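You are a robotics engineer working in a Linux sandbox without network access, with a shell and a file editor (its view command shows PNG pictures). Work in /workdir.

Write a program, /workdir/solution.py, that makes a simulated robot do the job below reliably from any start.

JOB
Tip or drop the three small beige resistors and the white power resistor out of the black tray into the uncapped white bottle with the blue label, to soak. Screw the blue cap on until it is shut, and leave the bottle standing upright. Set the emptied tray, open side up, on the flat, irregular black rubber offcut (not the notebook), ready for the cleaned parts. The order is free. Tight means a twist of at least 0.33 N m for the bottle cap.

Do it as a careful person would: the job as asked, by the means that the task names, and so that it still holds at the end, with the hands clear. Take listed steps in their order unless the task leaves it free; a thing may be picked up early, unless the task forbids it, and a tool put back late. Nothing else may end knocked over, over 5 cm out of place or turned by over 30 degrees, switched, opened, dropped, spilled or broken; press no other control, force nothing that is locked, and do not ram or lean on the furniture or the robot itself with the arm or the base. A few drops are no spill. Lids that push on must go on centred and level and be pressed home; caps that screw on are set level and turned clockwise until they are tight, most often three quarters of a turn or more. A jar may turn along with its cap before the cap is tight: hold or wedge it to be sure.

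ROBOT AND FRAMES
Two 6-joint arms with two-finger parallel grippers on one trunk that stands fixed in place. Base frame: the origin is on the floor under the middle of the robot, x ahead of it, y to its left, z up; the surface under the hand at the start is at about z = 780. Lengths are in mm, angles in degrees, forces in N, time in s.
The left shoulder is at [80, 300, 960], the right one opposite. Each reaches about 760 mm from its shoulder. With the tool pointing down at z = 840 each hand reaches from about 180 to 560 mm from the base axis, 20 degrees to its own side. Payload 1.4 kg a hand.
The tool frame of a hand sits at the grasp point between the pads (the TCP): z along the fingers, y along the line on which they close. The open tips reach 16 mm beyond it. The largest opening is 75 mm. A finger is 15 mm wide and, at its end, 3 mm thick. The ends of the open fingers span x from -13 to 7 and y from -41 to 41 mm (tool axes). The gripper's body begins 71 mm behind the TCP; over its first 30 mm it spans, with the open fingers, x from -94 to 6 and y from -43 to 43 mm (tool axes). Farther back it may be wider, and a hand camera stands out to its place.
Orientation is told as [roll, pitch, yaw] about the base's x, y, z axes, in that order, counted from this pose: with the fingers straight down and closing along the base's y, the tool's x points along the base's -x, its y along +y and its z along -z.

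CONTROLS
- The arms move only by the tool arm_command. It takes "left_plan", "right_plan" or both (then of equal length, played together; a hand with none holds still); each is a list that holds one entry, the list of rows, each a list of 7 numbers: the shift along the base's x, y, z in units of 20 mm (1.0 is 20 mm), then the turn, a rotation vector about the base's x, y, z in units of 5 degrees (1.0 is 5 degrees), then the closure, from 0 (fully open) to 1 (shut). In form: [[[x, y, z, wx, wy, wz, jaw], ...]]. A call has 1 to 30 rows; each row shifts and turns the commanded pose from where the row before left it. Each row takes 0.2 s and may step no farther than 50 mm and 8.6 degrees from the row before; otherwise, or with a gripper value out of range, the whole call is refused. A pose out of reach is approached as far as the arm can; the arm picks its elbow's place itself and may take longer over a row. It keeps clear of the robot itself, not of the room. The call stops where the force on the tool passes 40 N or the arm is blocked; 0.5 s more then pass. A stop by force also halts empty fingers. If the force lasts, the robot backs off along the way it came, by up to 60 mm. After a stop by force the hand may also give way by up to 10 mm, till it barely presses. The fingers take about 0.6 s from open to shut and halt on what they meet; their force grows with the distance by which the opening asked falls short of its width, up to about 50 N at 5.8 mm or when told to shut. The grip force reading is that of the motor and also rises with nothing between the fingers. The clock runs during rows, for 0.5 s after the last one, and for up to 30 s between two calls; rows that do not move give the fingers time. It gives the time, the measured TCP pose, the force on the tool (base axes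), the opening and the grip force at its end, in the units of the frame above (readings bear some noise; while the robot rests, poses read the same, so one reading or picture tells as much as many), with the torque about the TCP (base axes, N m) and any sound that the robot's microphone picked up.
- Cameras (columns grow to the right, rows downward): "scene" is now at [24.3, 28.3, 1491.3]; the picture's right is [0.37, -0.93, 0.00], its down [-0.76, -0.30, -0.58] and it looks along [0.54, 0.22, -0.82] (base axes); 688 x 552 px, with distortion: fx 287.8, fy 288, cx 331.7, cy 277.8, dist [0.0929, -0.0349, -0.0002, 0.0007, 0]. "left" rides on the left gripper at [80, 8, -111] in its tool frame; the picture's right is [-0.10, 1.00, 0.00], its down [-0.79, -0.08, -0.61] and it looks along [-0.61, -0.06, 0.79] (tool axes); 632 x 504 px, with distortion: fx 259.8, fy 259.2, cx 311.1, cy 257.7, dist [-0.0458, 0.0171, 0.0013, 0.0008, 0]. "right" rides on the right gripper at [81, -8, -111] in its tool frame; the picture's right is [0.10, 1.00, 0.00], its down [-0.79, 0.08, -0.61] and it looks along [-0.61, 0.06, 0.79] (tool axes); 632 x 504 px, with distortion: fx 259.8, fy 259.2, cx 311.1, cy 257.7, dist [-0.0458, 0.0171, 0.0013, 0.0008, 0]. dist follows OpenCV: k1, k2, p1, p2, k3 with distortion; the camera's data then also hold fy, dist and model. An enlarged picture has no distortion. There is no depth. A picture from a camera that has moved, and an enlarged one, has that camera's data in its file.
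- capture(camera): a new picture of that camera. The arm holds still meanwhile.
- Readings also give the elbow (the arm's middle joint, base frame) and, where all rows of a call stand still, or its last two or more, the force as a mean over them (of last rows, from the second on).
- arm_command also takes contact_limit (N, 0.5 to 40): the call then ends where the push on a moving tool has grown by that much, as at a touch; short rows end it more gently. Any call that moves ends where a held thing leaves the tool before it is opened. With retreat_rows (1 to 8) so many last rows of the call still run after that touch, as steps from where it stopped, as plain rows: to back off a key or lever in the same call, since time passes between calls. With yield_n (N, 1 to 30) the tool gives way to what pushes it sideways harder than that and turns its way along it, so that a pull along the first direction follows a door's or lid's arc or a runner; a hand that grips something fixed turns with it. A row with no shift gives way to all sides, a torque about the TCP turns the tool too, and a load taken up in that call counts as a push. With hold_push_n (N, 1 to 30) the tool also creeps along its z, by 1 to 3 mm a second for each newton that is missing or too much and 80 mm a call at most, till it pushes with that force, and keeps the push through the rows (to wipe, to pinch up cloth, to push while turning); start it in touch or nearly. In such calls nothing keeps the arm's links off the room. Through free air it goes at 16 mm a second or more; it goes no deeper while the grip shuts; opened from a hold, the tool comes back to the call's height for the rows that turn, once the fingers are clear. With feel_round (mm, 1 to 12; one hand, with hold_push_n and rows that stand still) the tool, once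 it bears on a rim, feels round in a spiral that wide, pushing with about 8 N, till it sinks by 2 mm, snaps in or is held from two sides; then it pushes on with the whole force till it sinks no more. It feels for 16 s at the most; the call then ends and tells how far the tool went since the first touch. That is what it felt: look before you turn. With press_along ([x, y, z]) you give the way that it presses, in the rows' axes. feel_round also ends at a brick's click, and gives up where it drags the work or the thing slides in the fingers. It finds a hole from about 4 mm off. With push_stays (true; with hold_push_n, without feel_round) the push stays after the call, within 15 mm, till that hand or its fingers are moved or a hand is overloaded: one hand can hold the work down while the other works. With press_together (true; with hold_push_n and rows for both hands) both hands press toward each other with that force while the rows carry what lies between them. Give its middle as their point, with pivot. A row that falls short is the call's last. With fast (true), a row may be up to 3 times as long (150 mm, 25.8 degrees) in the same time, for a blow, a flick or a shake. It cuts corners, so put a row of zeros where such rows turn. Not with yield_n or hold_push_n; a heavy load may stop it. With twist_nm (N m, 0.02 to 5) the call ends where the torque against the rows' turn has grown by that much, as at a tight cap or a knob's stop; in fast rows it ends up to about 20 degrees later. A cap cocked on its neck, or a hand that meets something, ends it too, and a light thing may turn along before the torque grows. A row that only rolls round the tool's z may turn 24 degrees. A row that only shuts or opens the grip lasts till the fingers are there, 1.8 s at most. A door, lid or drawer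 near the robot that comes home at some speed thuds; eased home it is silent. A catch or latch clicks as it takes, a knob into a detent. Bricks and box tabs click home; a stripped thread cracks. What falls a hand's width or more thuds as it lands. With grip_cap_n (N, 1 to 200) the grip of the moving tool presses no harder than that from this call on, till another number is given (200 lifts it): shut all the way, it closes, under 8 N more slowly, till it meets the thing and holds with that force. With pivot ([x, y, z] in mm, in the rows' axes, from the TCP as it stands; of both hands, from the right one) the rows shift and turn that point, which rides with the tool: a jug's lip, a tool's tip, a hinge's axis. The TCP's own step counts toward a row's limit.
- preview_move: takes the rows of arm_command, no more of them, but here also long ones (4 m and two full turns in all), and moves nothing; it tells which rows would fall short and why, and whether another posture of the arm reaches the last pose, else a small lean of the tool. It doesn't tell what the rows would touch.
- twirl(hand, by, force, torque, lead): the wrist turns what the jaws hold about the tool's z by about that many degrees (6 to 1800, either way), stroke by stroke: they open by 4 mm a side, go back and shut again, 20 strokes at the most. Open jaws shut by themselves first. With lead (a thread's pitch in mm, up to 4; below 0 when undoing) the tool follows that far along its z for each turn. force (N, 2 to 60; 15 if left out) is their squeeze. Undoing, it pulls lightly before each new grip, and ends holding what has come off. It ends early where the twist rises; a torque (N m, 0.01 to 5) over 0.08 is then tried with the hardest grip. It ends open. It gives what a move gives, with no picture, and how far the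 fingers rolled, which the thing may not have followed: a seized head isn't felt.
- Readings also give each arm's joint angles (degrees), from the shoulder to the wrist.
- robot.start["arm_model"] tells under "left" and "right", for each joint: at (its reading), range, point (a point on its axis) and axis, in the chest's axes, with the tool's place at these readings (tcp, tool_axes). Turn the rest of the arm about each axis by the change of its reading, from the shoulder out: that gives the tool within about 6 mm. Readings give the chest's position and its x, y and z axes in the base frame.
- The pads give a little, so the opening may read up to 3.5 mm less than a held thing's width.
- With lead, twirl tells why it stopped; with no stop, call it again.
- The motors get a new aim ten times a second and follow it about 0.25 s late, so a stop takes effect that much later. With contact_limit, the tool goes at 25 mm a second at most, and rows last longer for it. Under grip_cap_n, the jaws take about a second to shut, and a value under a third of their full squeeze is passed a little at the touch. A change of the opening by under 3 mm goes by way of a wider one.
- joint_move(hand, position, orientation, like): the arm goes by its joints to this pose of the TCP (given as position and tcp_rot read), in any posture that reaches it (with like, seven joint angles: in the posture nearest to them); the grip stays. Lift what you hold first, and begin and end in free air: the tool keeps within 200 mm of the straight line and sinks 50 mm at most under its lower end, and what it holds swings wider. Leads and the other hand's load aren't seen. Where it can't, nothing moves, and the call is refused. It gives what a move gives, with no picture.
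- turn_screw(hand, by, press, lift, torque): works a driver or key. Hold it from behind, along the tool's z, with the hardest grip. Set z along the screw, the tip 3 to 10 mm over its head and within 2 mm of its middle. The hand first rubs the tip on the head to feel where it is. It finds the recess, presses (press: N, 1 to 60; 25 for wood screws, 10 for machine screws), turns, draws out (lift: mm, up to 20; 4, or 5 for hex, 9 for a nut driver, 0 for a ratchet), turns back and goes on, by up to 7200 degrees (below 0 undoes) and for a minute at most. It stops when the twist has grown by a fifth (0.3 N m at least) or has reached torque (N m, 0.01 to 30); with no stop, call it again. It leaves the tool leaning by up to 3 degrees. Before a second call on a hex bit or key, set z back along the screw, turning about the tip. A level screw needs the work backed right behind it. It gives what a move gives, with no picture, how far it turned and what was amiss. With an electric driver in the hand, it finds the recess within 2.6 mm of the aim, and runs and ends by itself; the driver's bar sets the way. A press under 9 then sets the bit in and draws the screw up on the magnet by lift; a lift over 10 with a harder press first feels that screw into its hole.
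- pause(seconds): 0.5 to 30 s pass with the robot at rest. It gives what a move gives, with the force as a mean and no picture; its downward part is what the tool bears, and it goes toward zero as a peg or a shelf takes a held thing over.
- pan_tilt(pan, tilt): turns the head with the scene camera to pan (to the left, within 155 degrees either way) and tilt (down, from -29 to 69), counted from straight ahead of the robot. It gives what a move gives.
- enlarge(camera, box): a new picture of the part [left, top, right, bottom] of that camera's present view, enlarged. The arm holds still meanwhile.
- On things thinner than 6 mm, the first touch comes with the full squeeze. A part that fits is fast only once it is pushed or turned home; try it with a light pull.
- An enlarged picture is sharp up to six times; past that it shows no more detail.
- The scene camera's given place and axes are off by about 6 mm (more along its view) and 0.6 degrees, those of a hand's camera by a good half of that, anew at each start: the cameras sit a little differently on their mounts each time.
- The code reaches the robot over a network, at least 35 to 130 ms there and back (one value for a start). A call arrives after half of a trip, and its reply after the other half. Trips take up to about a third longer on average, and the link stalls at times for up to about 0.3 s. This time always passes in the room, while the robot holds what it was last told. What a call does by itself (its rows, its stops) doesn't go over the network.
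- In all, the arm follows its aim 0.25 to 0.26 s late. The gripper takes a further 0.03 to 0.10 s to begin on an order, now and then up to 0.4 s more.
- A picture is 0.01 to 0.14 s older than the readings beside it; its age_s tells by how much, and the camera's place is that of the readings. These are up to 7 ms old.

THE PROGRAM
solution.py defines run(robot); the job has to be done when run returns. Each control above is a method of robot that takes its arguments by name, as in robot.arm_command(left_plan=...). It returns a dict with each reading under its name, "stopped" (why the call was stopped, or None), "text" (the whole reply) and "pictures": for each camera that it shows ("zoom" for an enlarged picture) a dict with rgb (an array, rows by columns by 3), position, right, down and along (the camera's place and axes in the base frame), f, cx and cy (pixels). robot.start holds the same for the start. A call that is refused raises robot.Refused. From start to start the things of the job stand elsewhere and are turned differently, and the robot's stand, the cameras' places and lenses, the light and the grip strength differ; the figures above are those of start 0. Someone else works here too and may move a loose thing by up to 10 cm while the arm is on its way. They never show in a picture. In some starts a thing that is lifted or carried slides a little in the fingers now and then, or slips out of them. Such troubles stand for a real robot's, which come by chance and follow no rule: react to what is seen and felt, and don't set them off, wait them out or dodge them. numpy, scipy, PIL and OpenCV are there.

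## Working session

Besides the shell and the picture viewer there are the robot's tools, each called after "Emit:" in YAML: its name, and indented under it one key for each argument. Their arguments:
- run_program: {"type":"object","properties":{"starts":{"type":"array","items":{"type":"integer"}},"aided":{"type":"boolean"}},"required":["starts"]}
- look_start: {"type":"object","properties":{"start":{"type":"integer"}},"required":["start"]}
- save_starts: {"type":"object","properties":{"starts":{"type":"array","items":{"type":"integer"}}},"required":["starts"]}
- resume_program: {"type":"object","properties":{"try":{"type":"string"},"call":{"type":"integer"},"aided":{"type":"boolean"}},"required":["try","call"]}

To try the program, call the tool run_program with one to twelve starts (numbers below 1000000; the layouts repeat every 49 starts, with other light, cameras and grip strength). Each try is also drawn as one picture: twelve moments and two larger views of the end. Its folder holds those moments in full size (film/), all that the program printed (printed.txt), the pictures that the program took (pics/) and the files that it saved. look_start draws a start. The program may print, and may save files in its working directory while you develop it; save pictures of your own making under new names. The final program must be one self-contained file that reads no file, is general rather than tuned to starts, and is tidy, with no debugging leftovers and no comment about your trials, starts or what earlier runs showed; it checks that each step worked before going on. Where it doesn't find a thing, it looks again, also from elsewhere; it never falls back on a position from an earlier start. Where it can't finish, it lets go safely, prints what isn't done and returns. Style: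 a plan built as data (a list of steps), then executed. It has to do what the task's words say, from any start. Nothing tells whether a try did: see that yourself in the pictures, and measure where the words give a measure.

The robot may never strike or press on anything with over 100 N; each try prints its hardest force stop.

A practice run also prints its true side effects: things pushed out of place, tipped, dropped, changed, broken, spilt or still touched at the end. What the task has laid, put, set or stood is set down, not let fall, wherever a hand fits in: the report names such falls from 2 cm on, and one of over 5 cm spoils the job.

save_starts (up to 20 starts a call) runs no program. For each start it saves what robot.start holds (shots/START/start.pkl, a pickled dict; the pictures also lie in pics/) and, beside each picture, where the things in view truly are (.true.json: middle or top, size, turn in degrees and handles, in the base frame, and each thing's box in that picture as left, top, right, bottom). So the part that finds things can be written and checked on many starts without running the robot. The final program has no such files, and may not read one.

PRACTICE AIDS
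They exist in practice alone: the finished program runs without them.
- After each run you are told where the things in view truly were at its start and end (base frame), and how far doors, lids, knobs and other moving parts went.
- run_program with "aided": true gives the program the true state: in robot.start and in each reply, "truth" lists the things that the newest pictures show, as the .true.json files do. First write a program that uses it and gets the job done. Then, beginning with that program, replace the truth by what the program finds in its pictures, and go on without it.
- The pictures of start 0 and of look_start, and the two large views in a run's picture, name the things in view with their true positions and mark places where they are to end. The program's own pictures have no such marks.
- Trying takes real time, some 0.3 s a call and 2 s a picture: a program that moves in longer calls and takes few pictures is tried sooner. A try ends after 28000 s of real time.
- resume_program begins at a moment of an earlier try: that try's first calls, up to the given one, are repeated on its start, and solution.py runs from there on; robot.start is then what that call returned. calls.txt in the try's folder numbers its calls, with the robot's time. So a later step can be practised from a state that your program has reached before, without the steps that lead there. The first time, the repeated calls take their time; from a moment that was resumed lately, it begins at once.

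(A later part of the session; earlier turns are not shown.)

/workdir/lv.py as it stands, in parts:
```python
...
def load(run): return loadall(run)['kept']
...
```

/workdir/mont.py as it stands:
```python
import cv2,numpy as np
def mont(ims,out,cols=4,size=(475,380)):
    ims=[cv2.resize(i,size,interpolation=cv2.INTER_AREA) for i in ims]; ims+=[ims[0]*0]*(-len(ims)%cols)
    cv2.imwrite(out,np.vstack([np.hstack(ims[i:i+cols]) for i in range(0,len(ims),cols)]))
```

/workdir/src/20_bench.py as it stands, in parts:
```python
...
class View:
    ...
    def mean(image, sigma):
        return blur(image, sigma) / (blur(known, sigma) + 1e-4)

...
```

View /workdir/end47s.png

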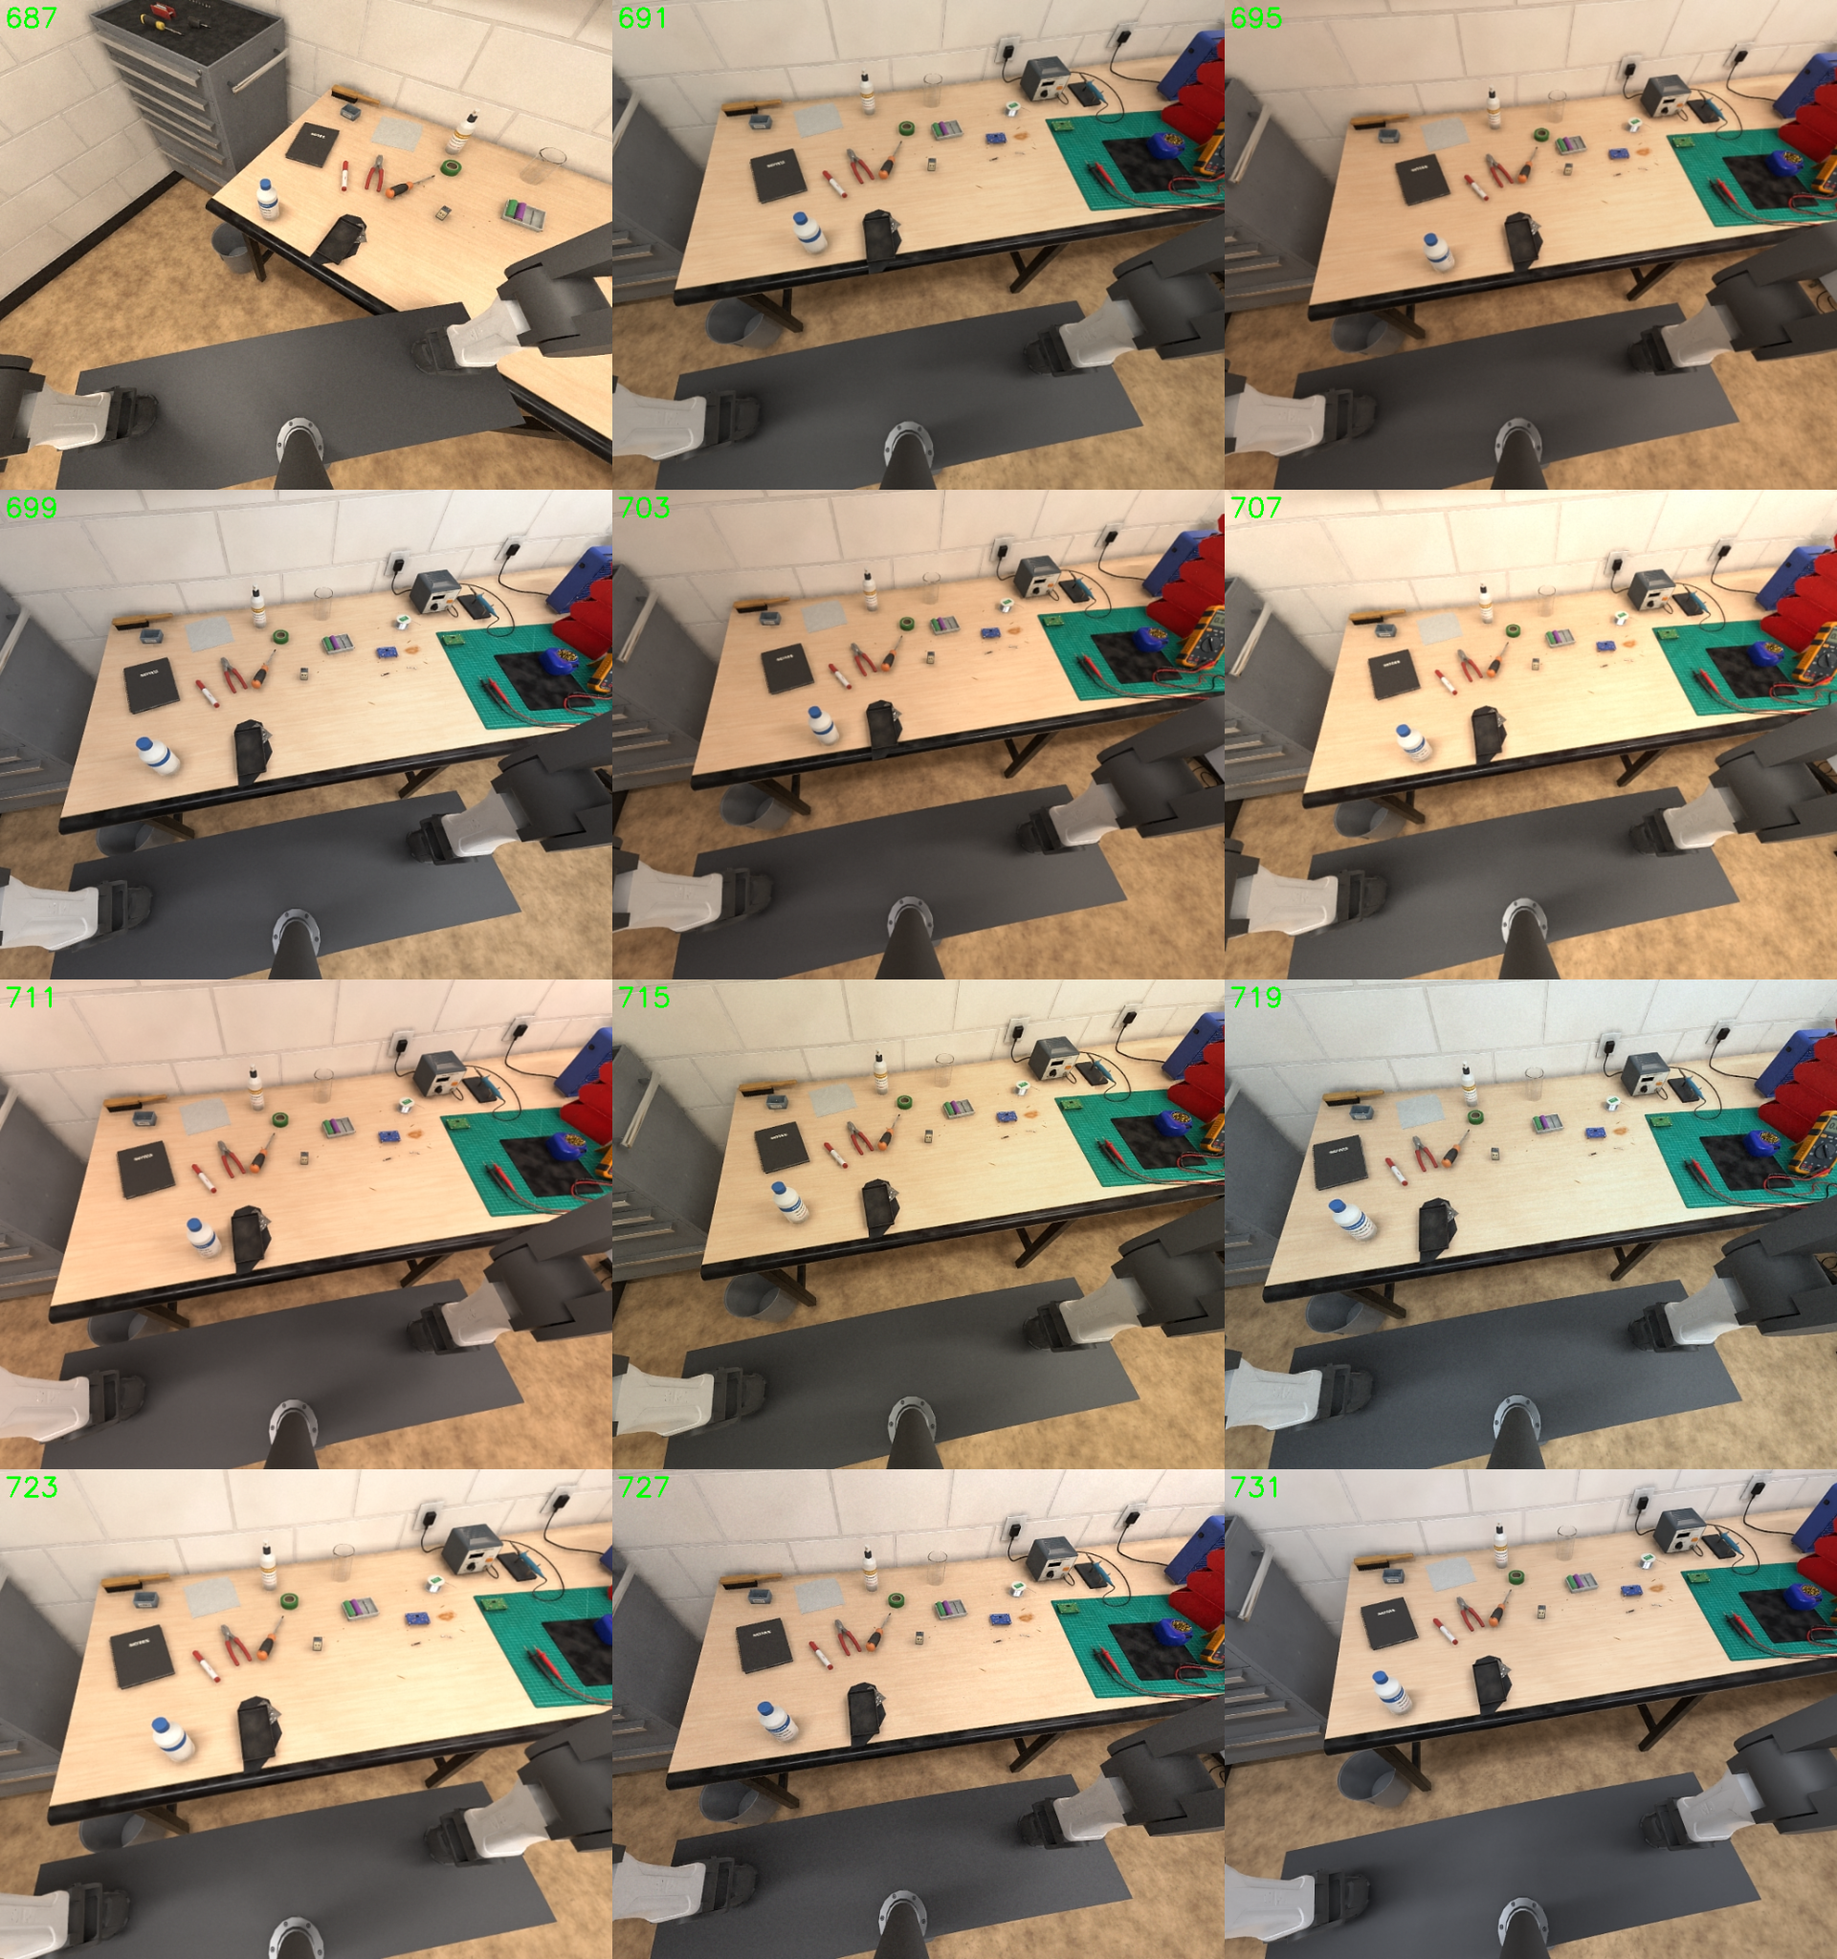

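View /workdir/end47a.png

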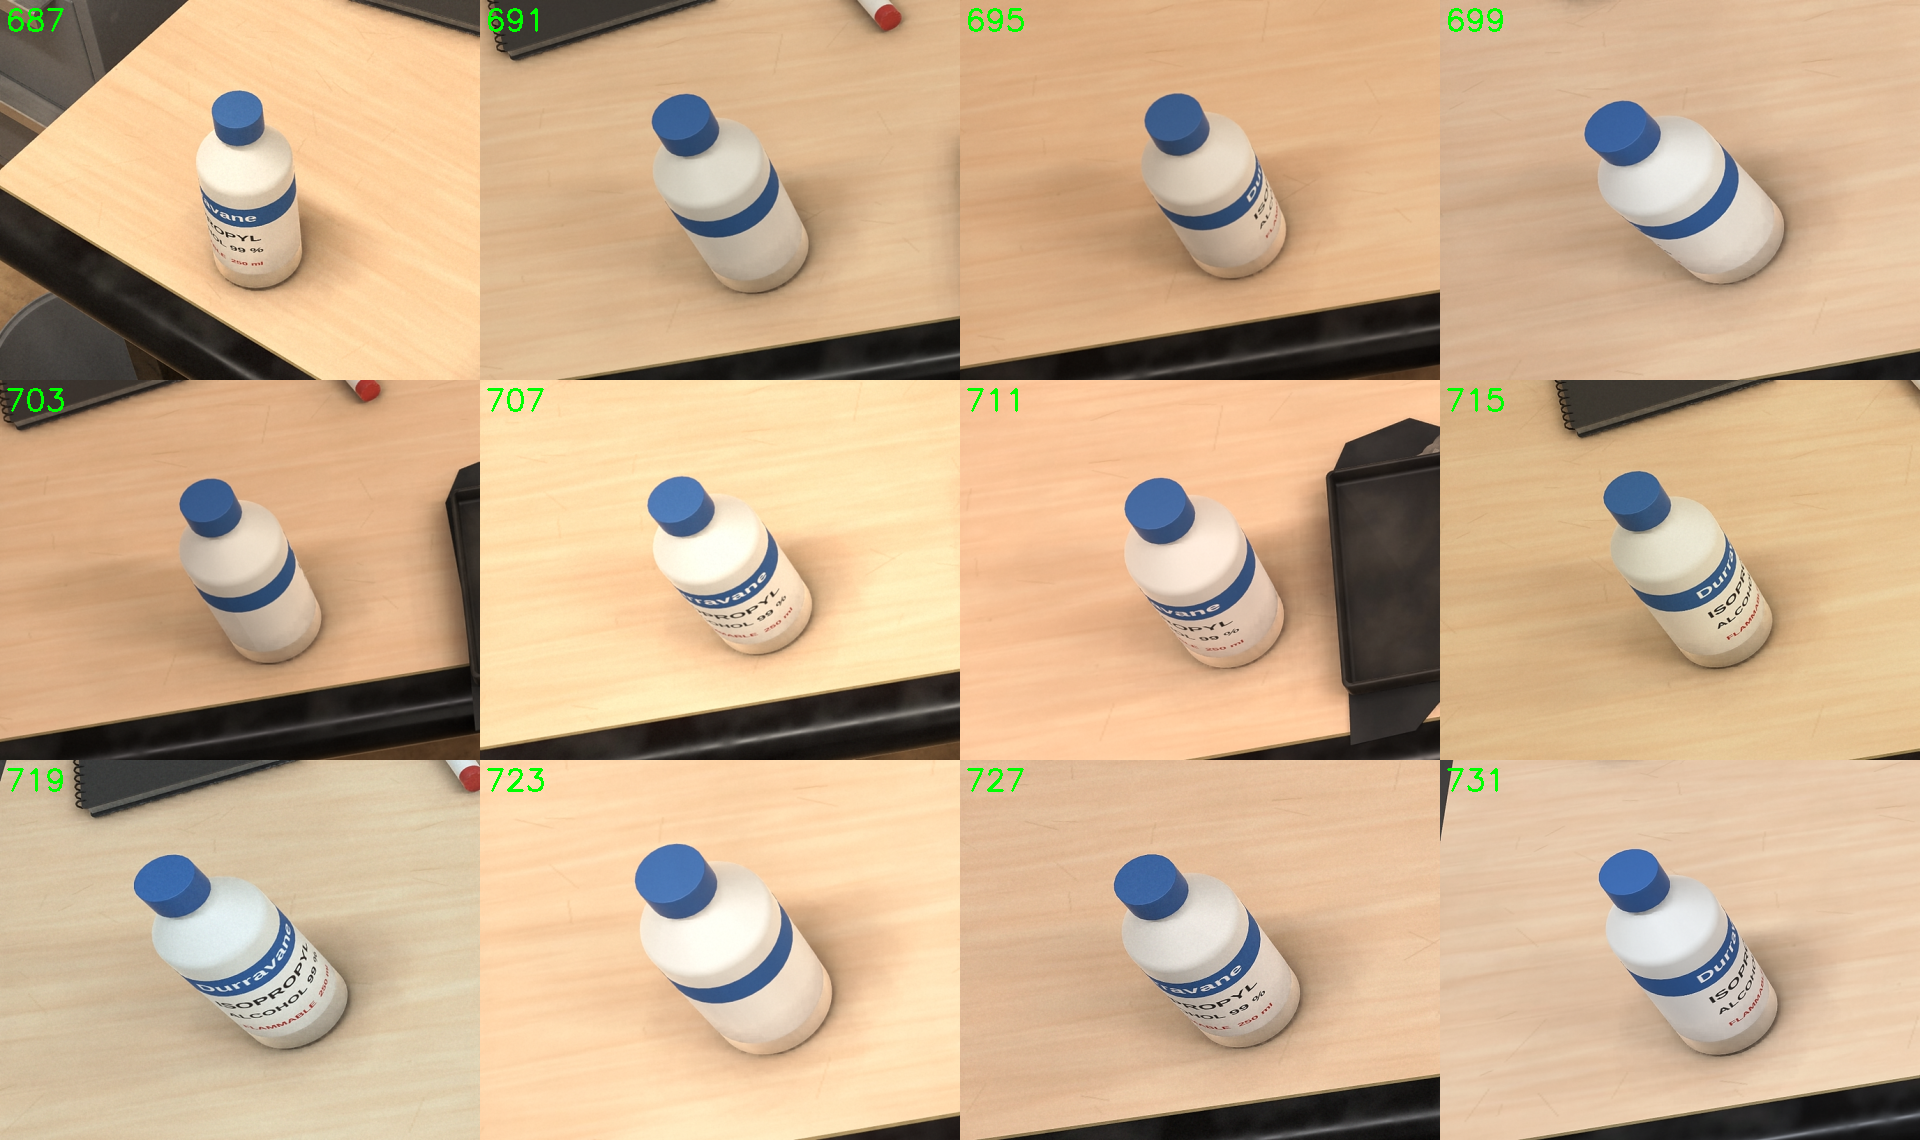

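```bash
cd /workdir && for d in runs/047_*; do echo "== $d"; cat $d/printed.txt; cmp $d/solution.py solution.py; done; grep -n "open(\|imwrite\|pickle\|truth" solution.py | head; grep -n "^def run" -A70 solution.py
```

```text
== runs/047_start687
Done. Both hands felt a twist of at least 0.49 N m on the cap.
== runs/047_start691
Trying to drop the resistors into the bottle: the small resistor is no longer seen where it was.
Trying to drop the resistors into the bottle: the fingers did not get down beside the small resistor.
Done. Both hands felt a twist of at least 0.51 N m on the cap.
== runs/047_start695
Done. Both hands felt a twist of at least 0.45 N m on the cap.
== runs/047_start699
Done. Both hands felt a twist of at least 0.45 N m on the cap.
== runs/047_start703
Done. Both hands felt a twist of at least 0.49 N m on the cap.
== runs/047_start707
Done. Both hands felt a twist of at least 0.44 N m on the cap.
== runs/047_start711
Trying to drop the resistors into the bottle: the small resistor is no longer seen where it was.
Done. Both hands felt a twist of at least 0.47 N m on the cap.
== runs/047_start715
Done. Both hands felt a twist of at least 0.49 N m on the cap.
== runs/047_start719
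Done. Both hands felt a twist of at least 0.55 N m on the cap.
== runs/047_start723
Done. Both hands felt a twist of at least 0.50 N m on the cap.
== runs/047_start727
Done. Both hands felt a twist of at least 0.48 N m on the cap.
== runs/047_start731
Trying to drop the resistors into the bottle: the small resistor is no longer seen where it was.
Done. Both hands felt a twist of at least 0.51 N m on the cap.
2142:def run(robot):
2143-    """Checks and acts in turn till a step is seen to be done; one that is given up takes those along that need it."""
2144-    cell, tries_left, given_up, at = Cell(robot), [step.tries for step in PLAN], [], 0
2145-    while at < len(PLAN):
2146-        step, steps_back = PLAN[at], 0
2147-        if tries_left[at] < 0 or any(step.needs is each.is_done for each in given_up):
2148-            given_up.append(step)
2149-            at += 1
2150-            continue
2151-        try:
2152-            if step.is_done(cell):
2153-                at += 1
2154-                continue
2155-            if tries_left[at]:
2156-                step.act(cell)
2157-                cell.setbacks = 0
2158-        except TROUBLES as why:
2159-            print(f"Trying to {step.aim}: {why}.")
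2160-            make_safe(cell)
2161-            cell.setbacks += 1
2162-            steps_back = step.steps_back
2163-        tries_left[at] -= 1
2164-        at -= steps_back
2165-    report(cell, given_up)
```

```bash
cd /workdir && python -c "
import glob,cv2,numpy as np
from mont import mont
A=[]
key=lambda s:int(s.split('/')[-1].split('_')[0])
for d in sorted(glob.glob('runs/047_*')):
    fs=sorted(glob.glob(d+'/pics/*.png'),key=key)
    import json
    for f in reversed([f for f in fs if 'zoom' in f]):
        j=json.load(open(f[:-4]+'.json'))
        if j['position'][2]<1400: continue
        im=cv2.imread(f); h,w=im.shape[:2]
        if (im[h*2//5:h*3//5,w*9//20:w*11//20].max(2)<110).mean()>.8: break
    im=cv2.resize(im,(480,380),interpolation=cv2.INTER_AREA); cv2.putText(im,d[-3:]+' #'+str(key(f)),(5,30),0,.8,(0,160,0),2); A.append(im)
mont(A,'end47t.png',4,(480,380))
"
```

```text
(no output)
```

View /workdir/end47t.png

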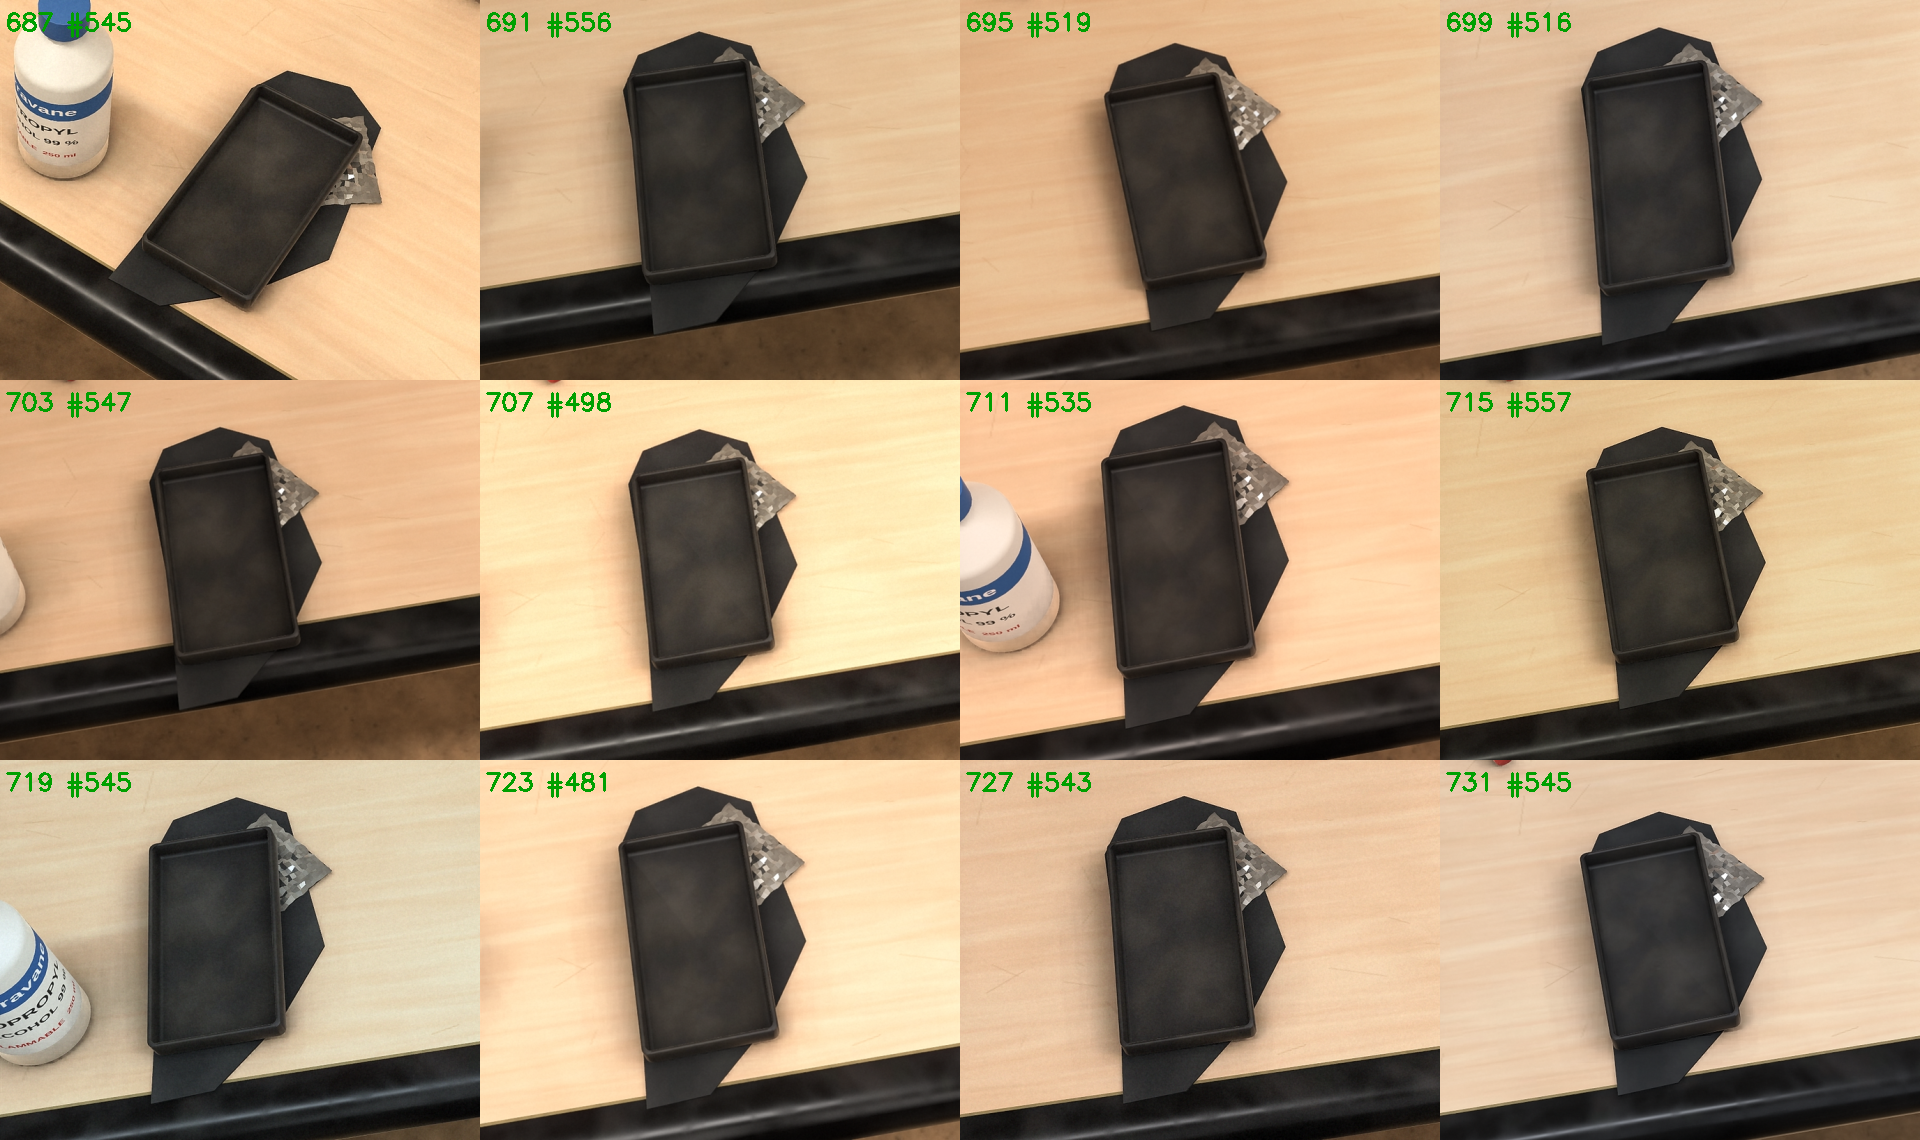

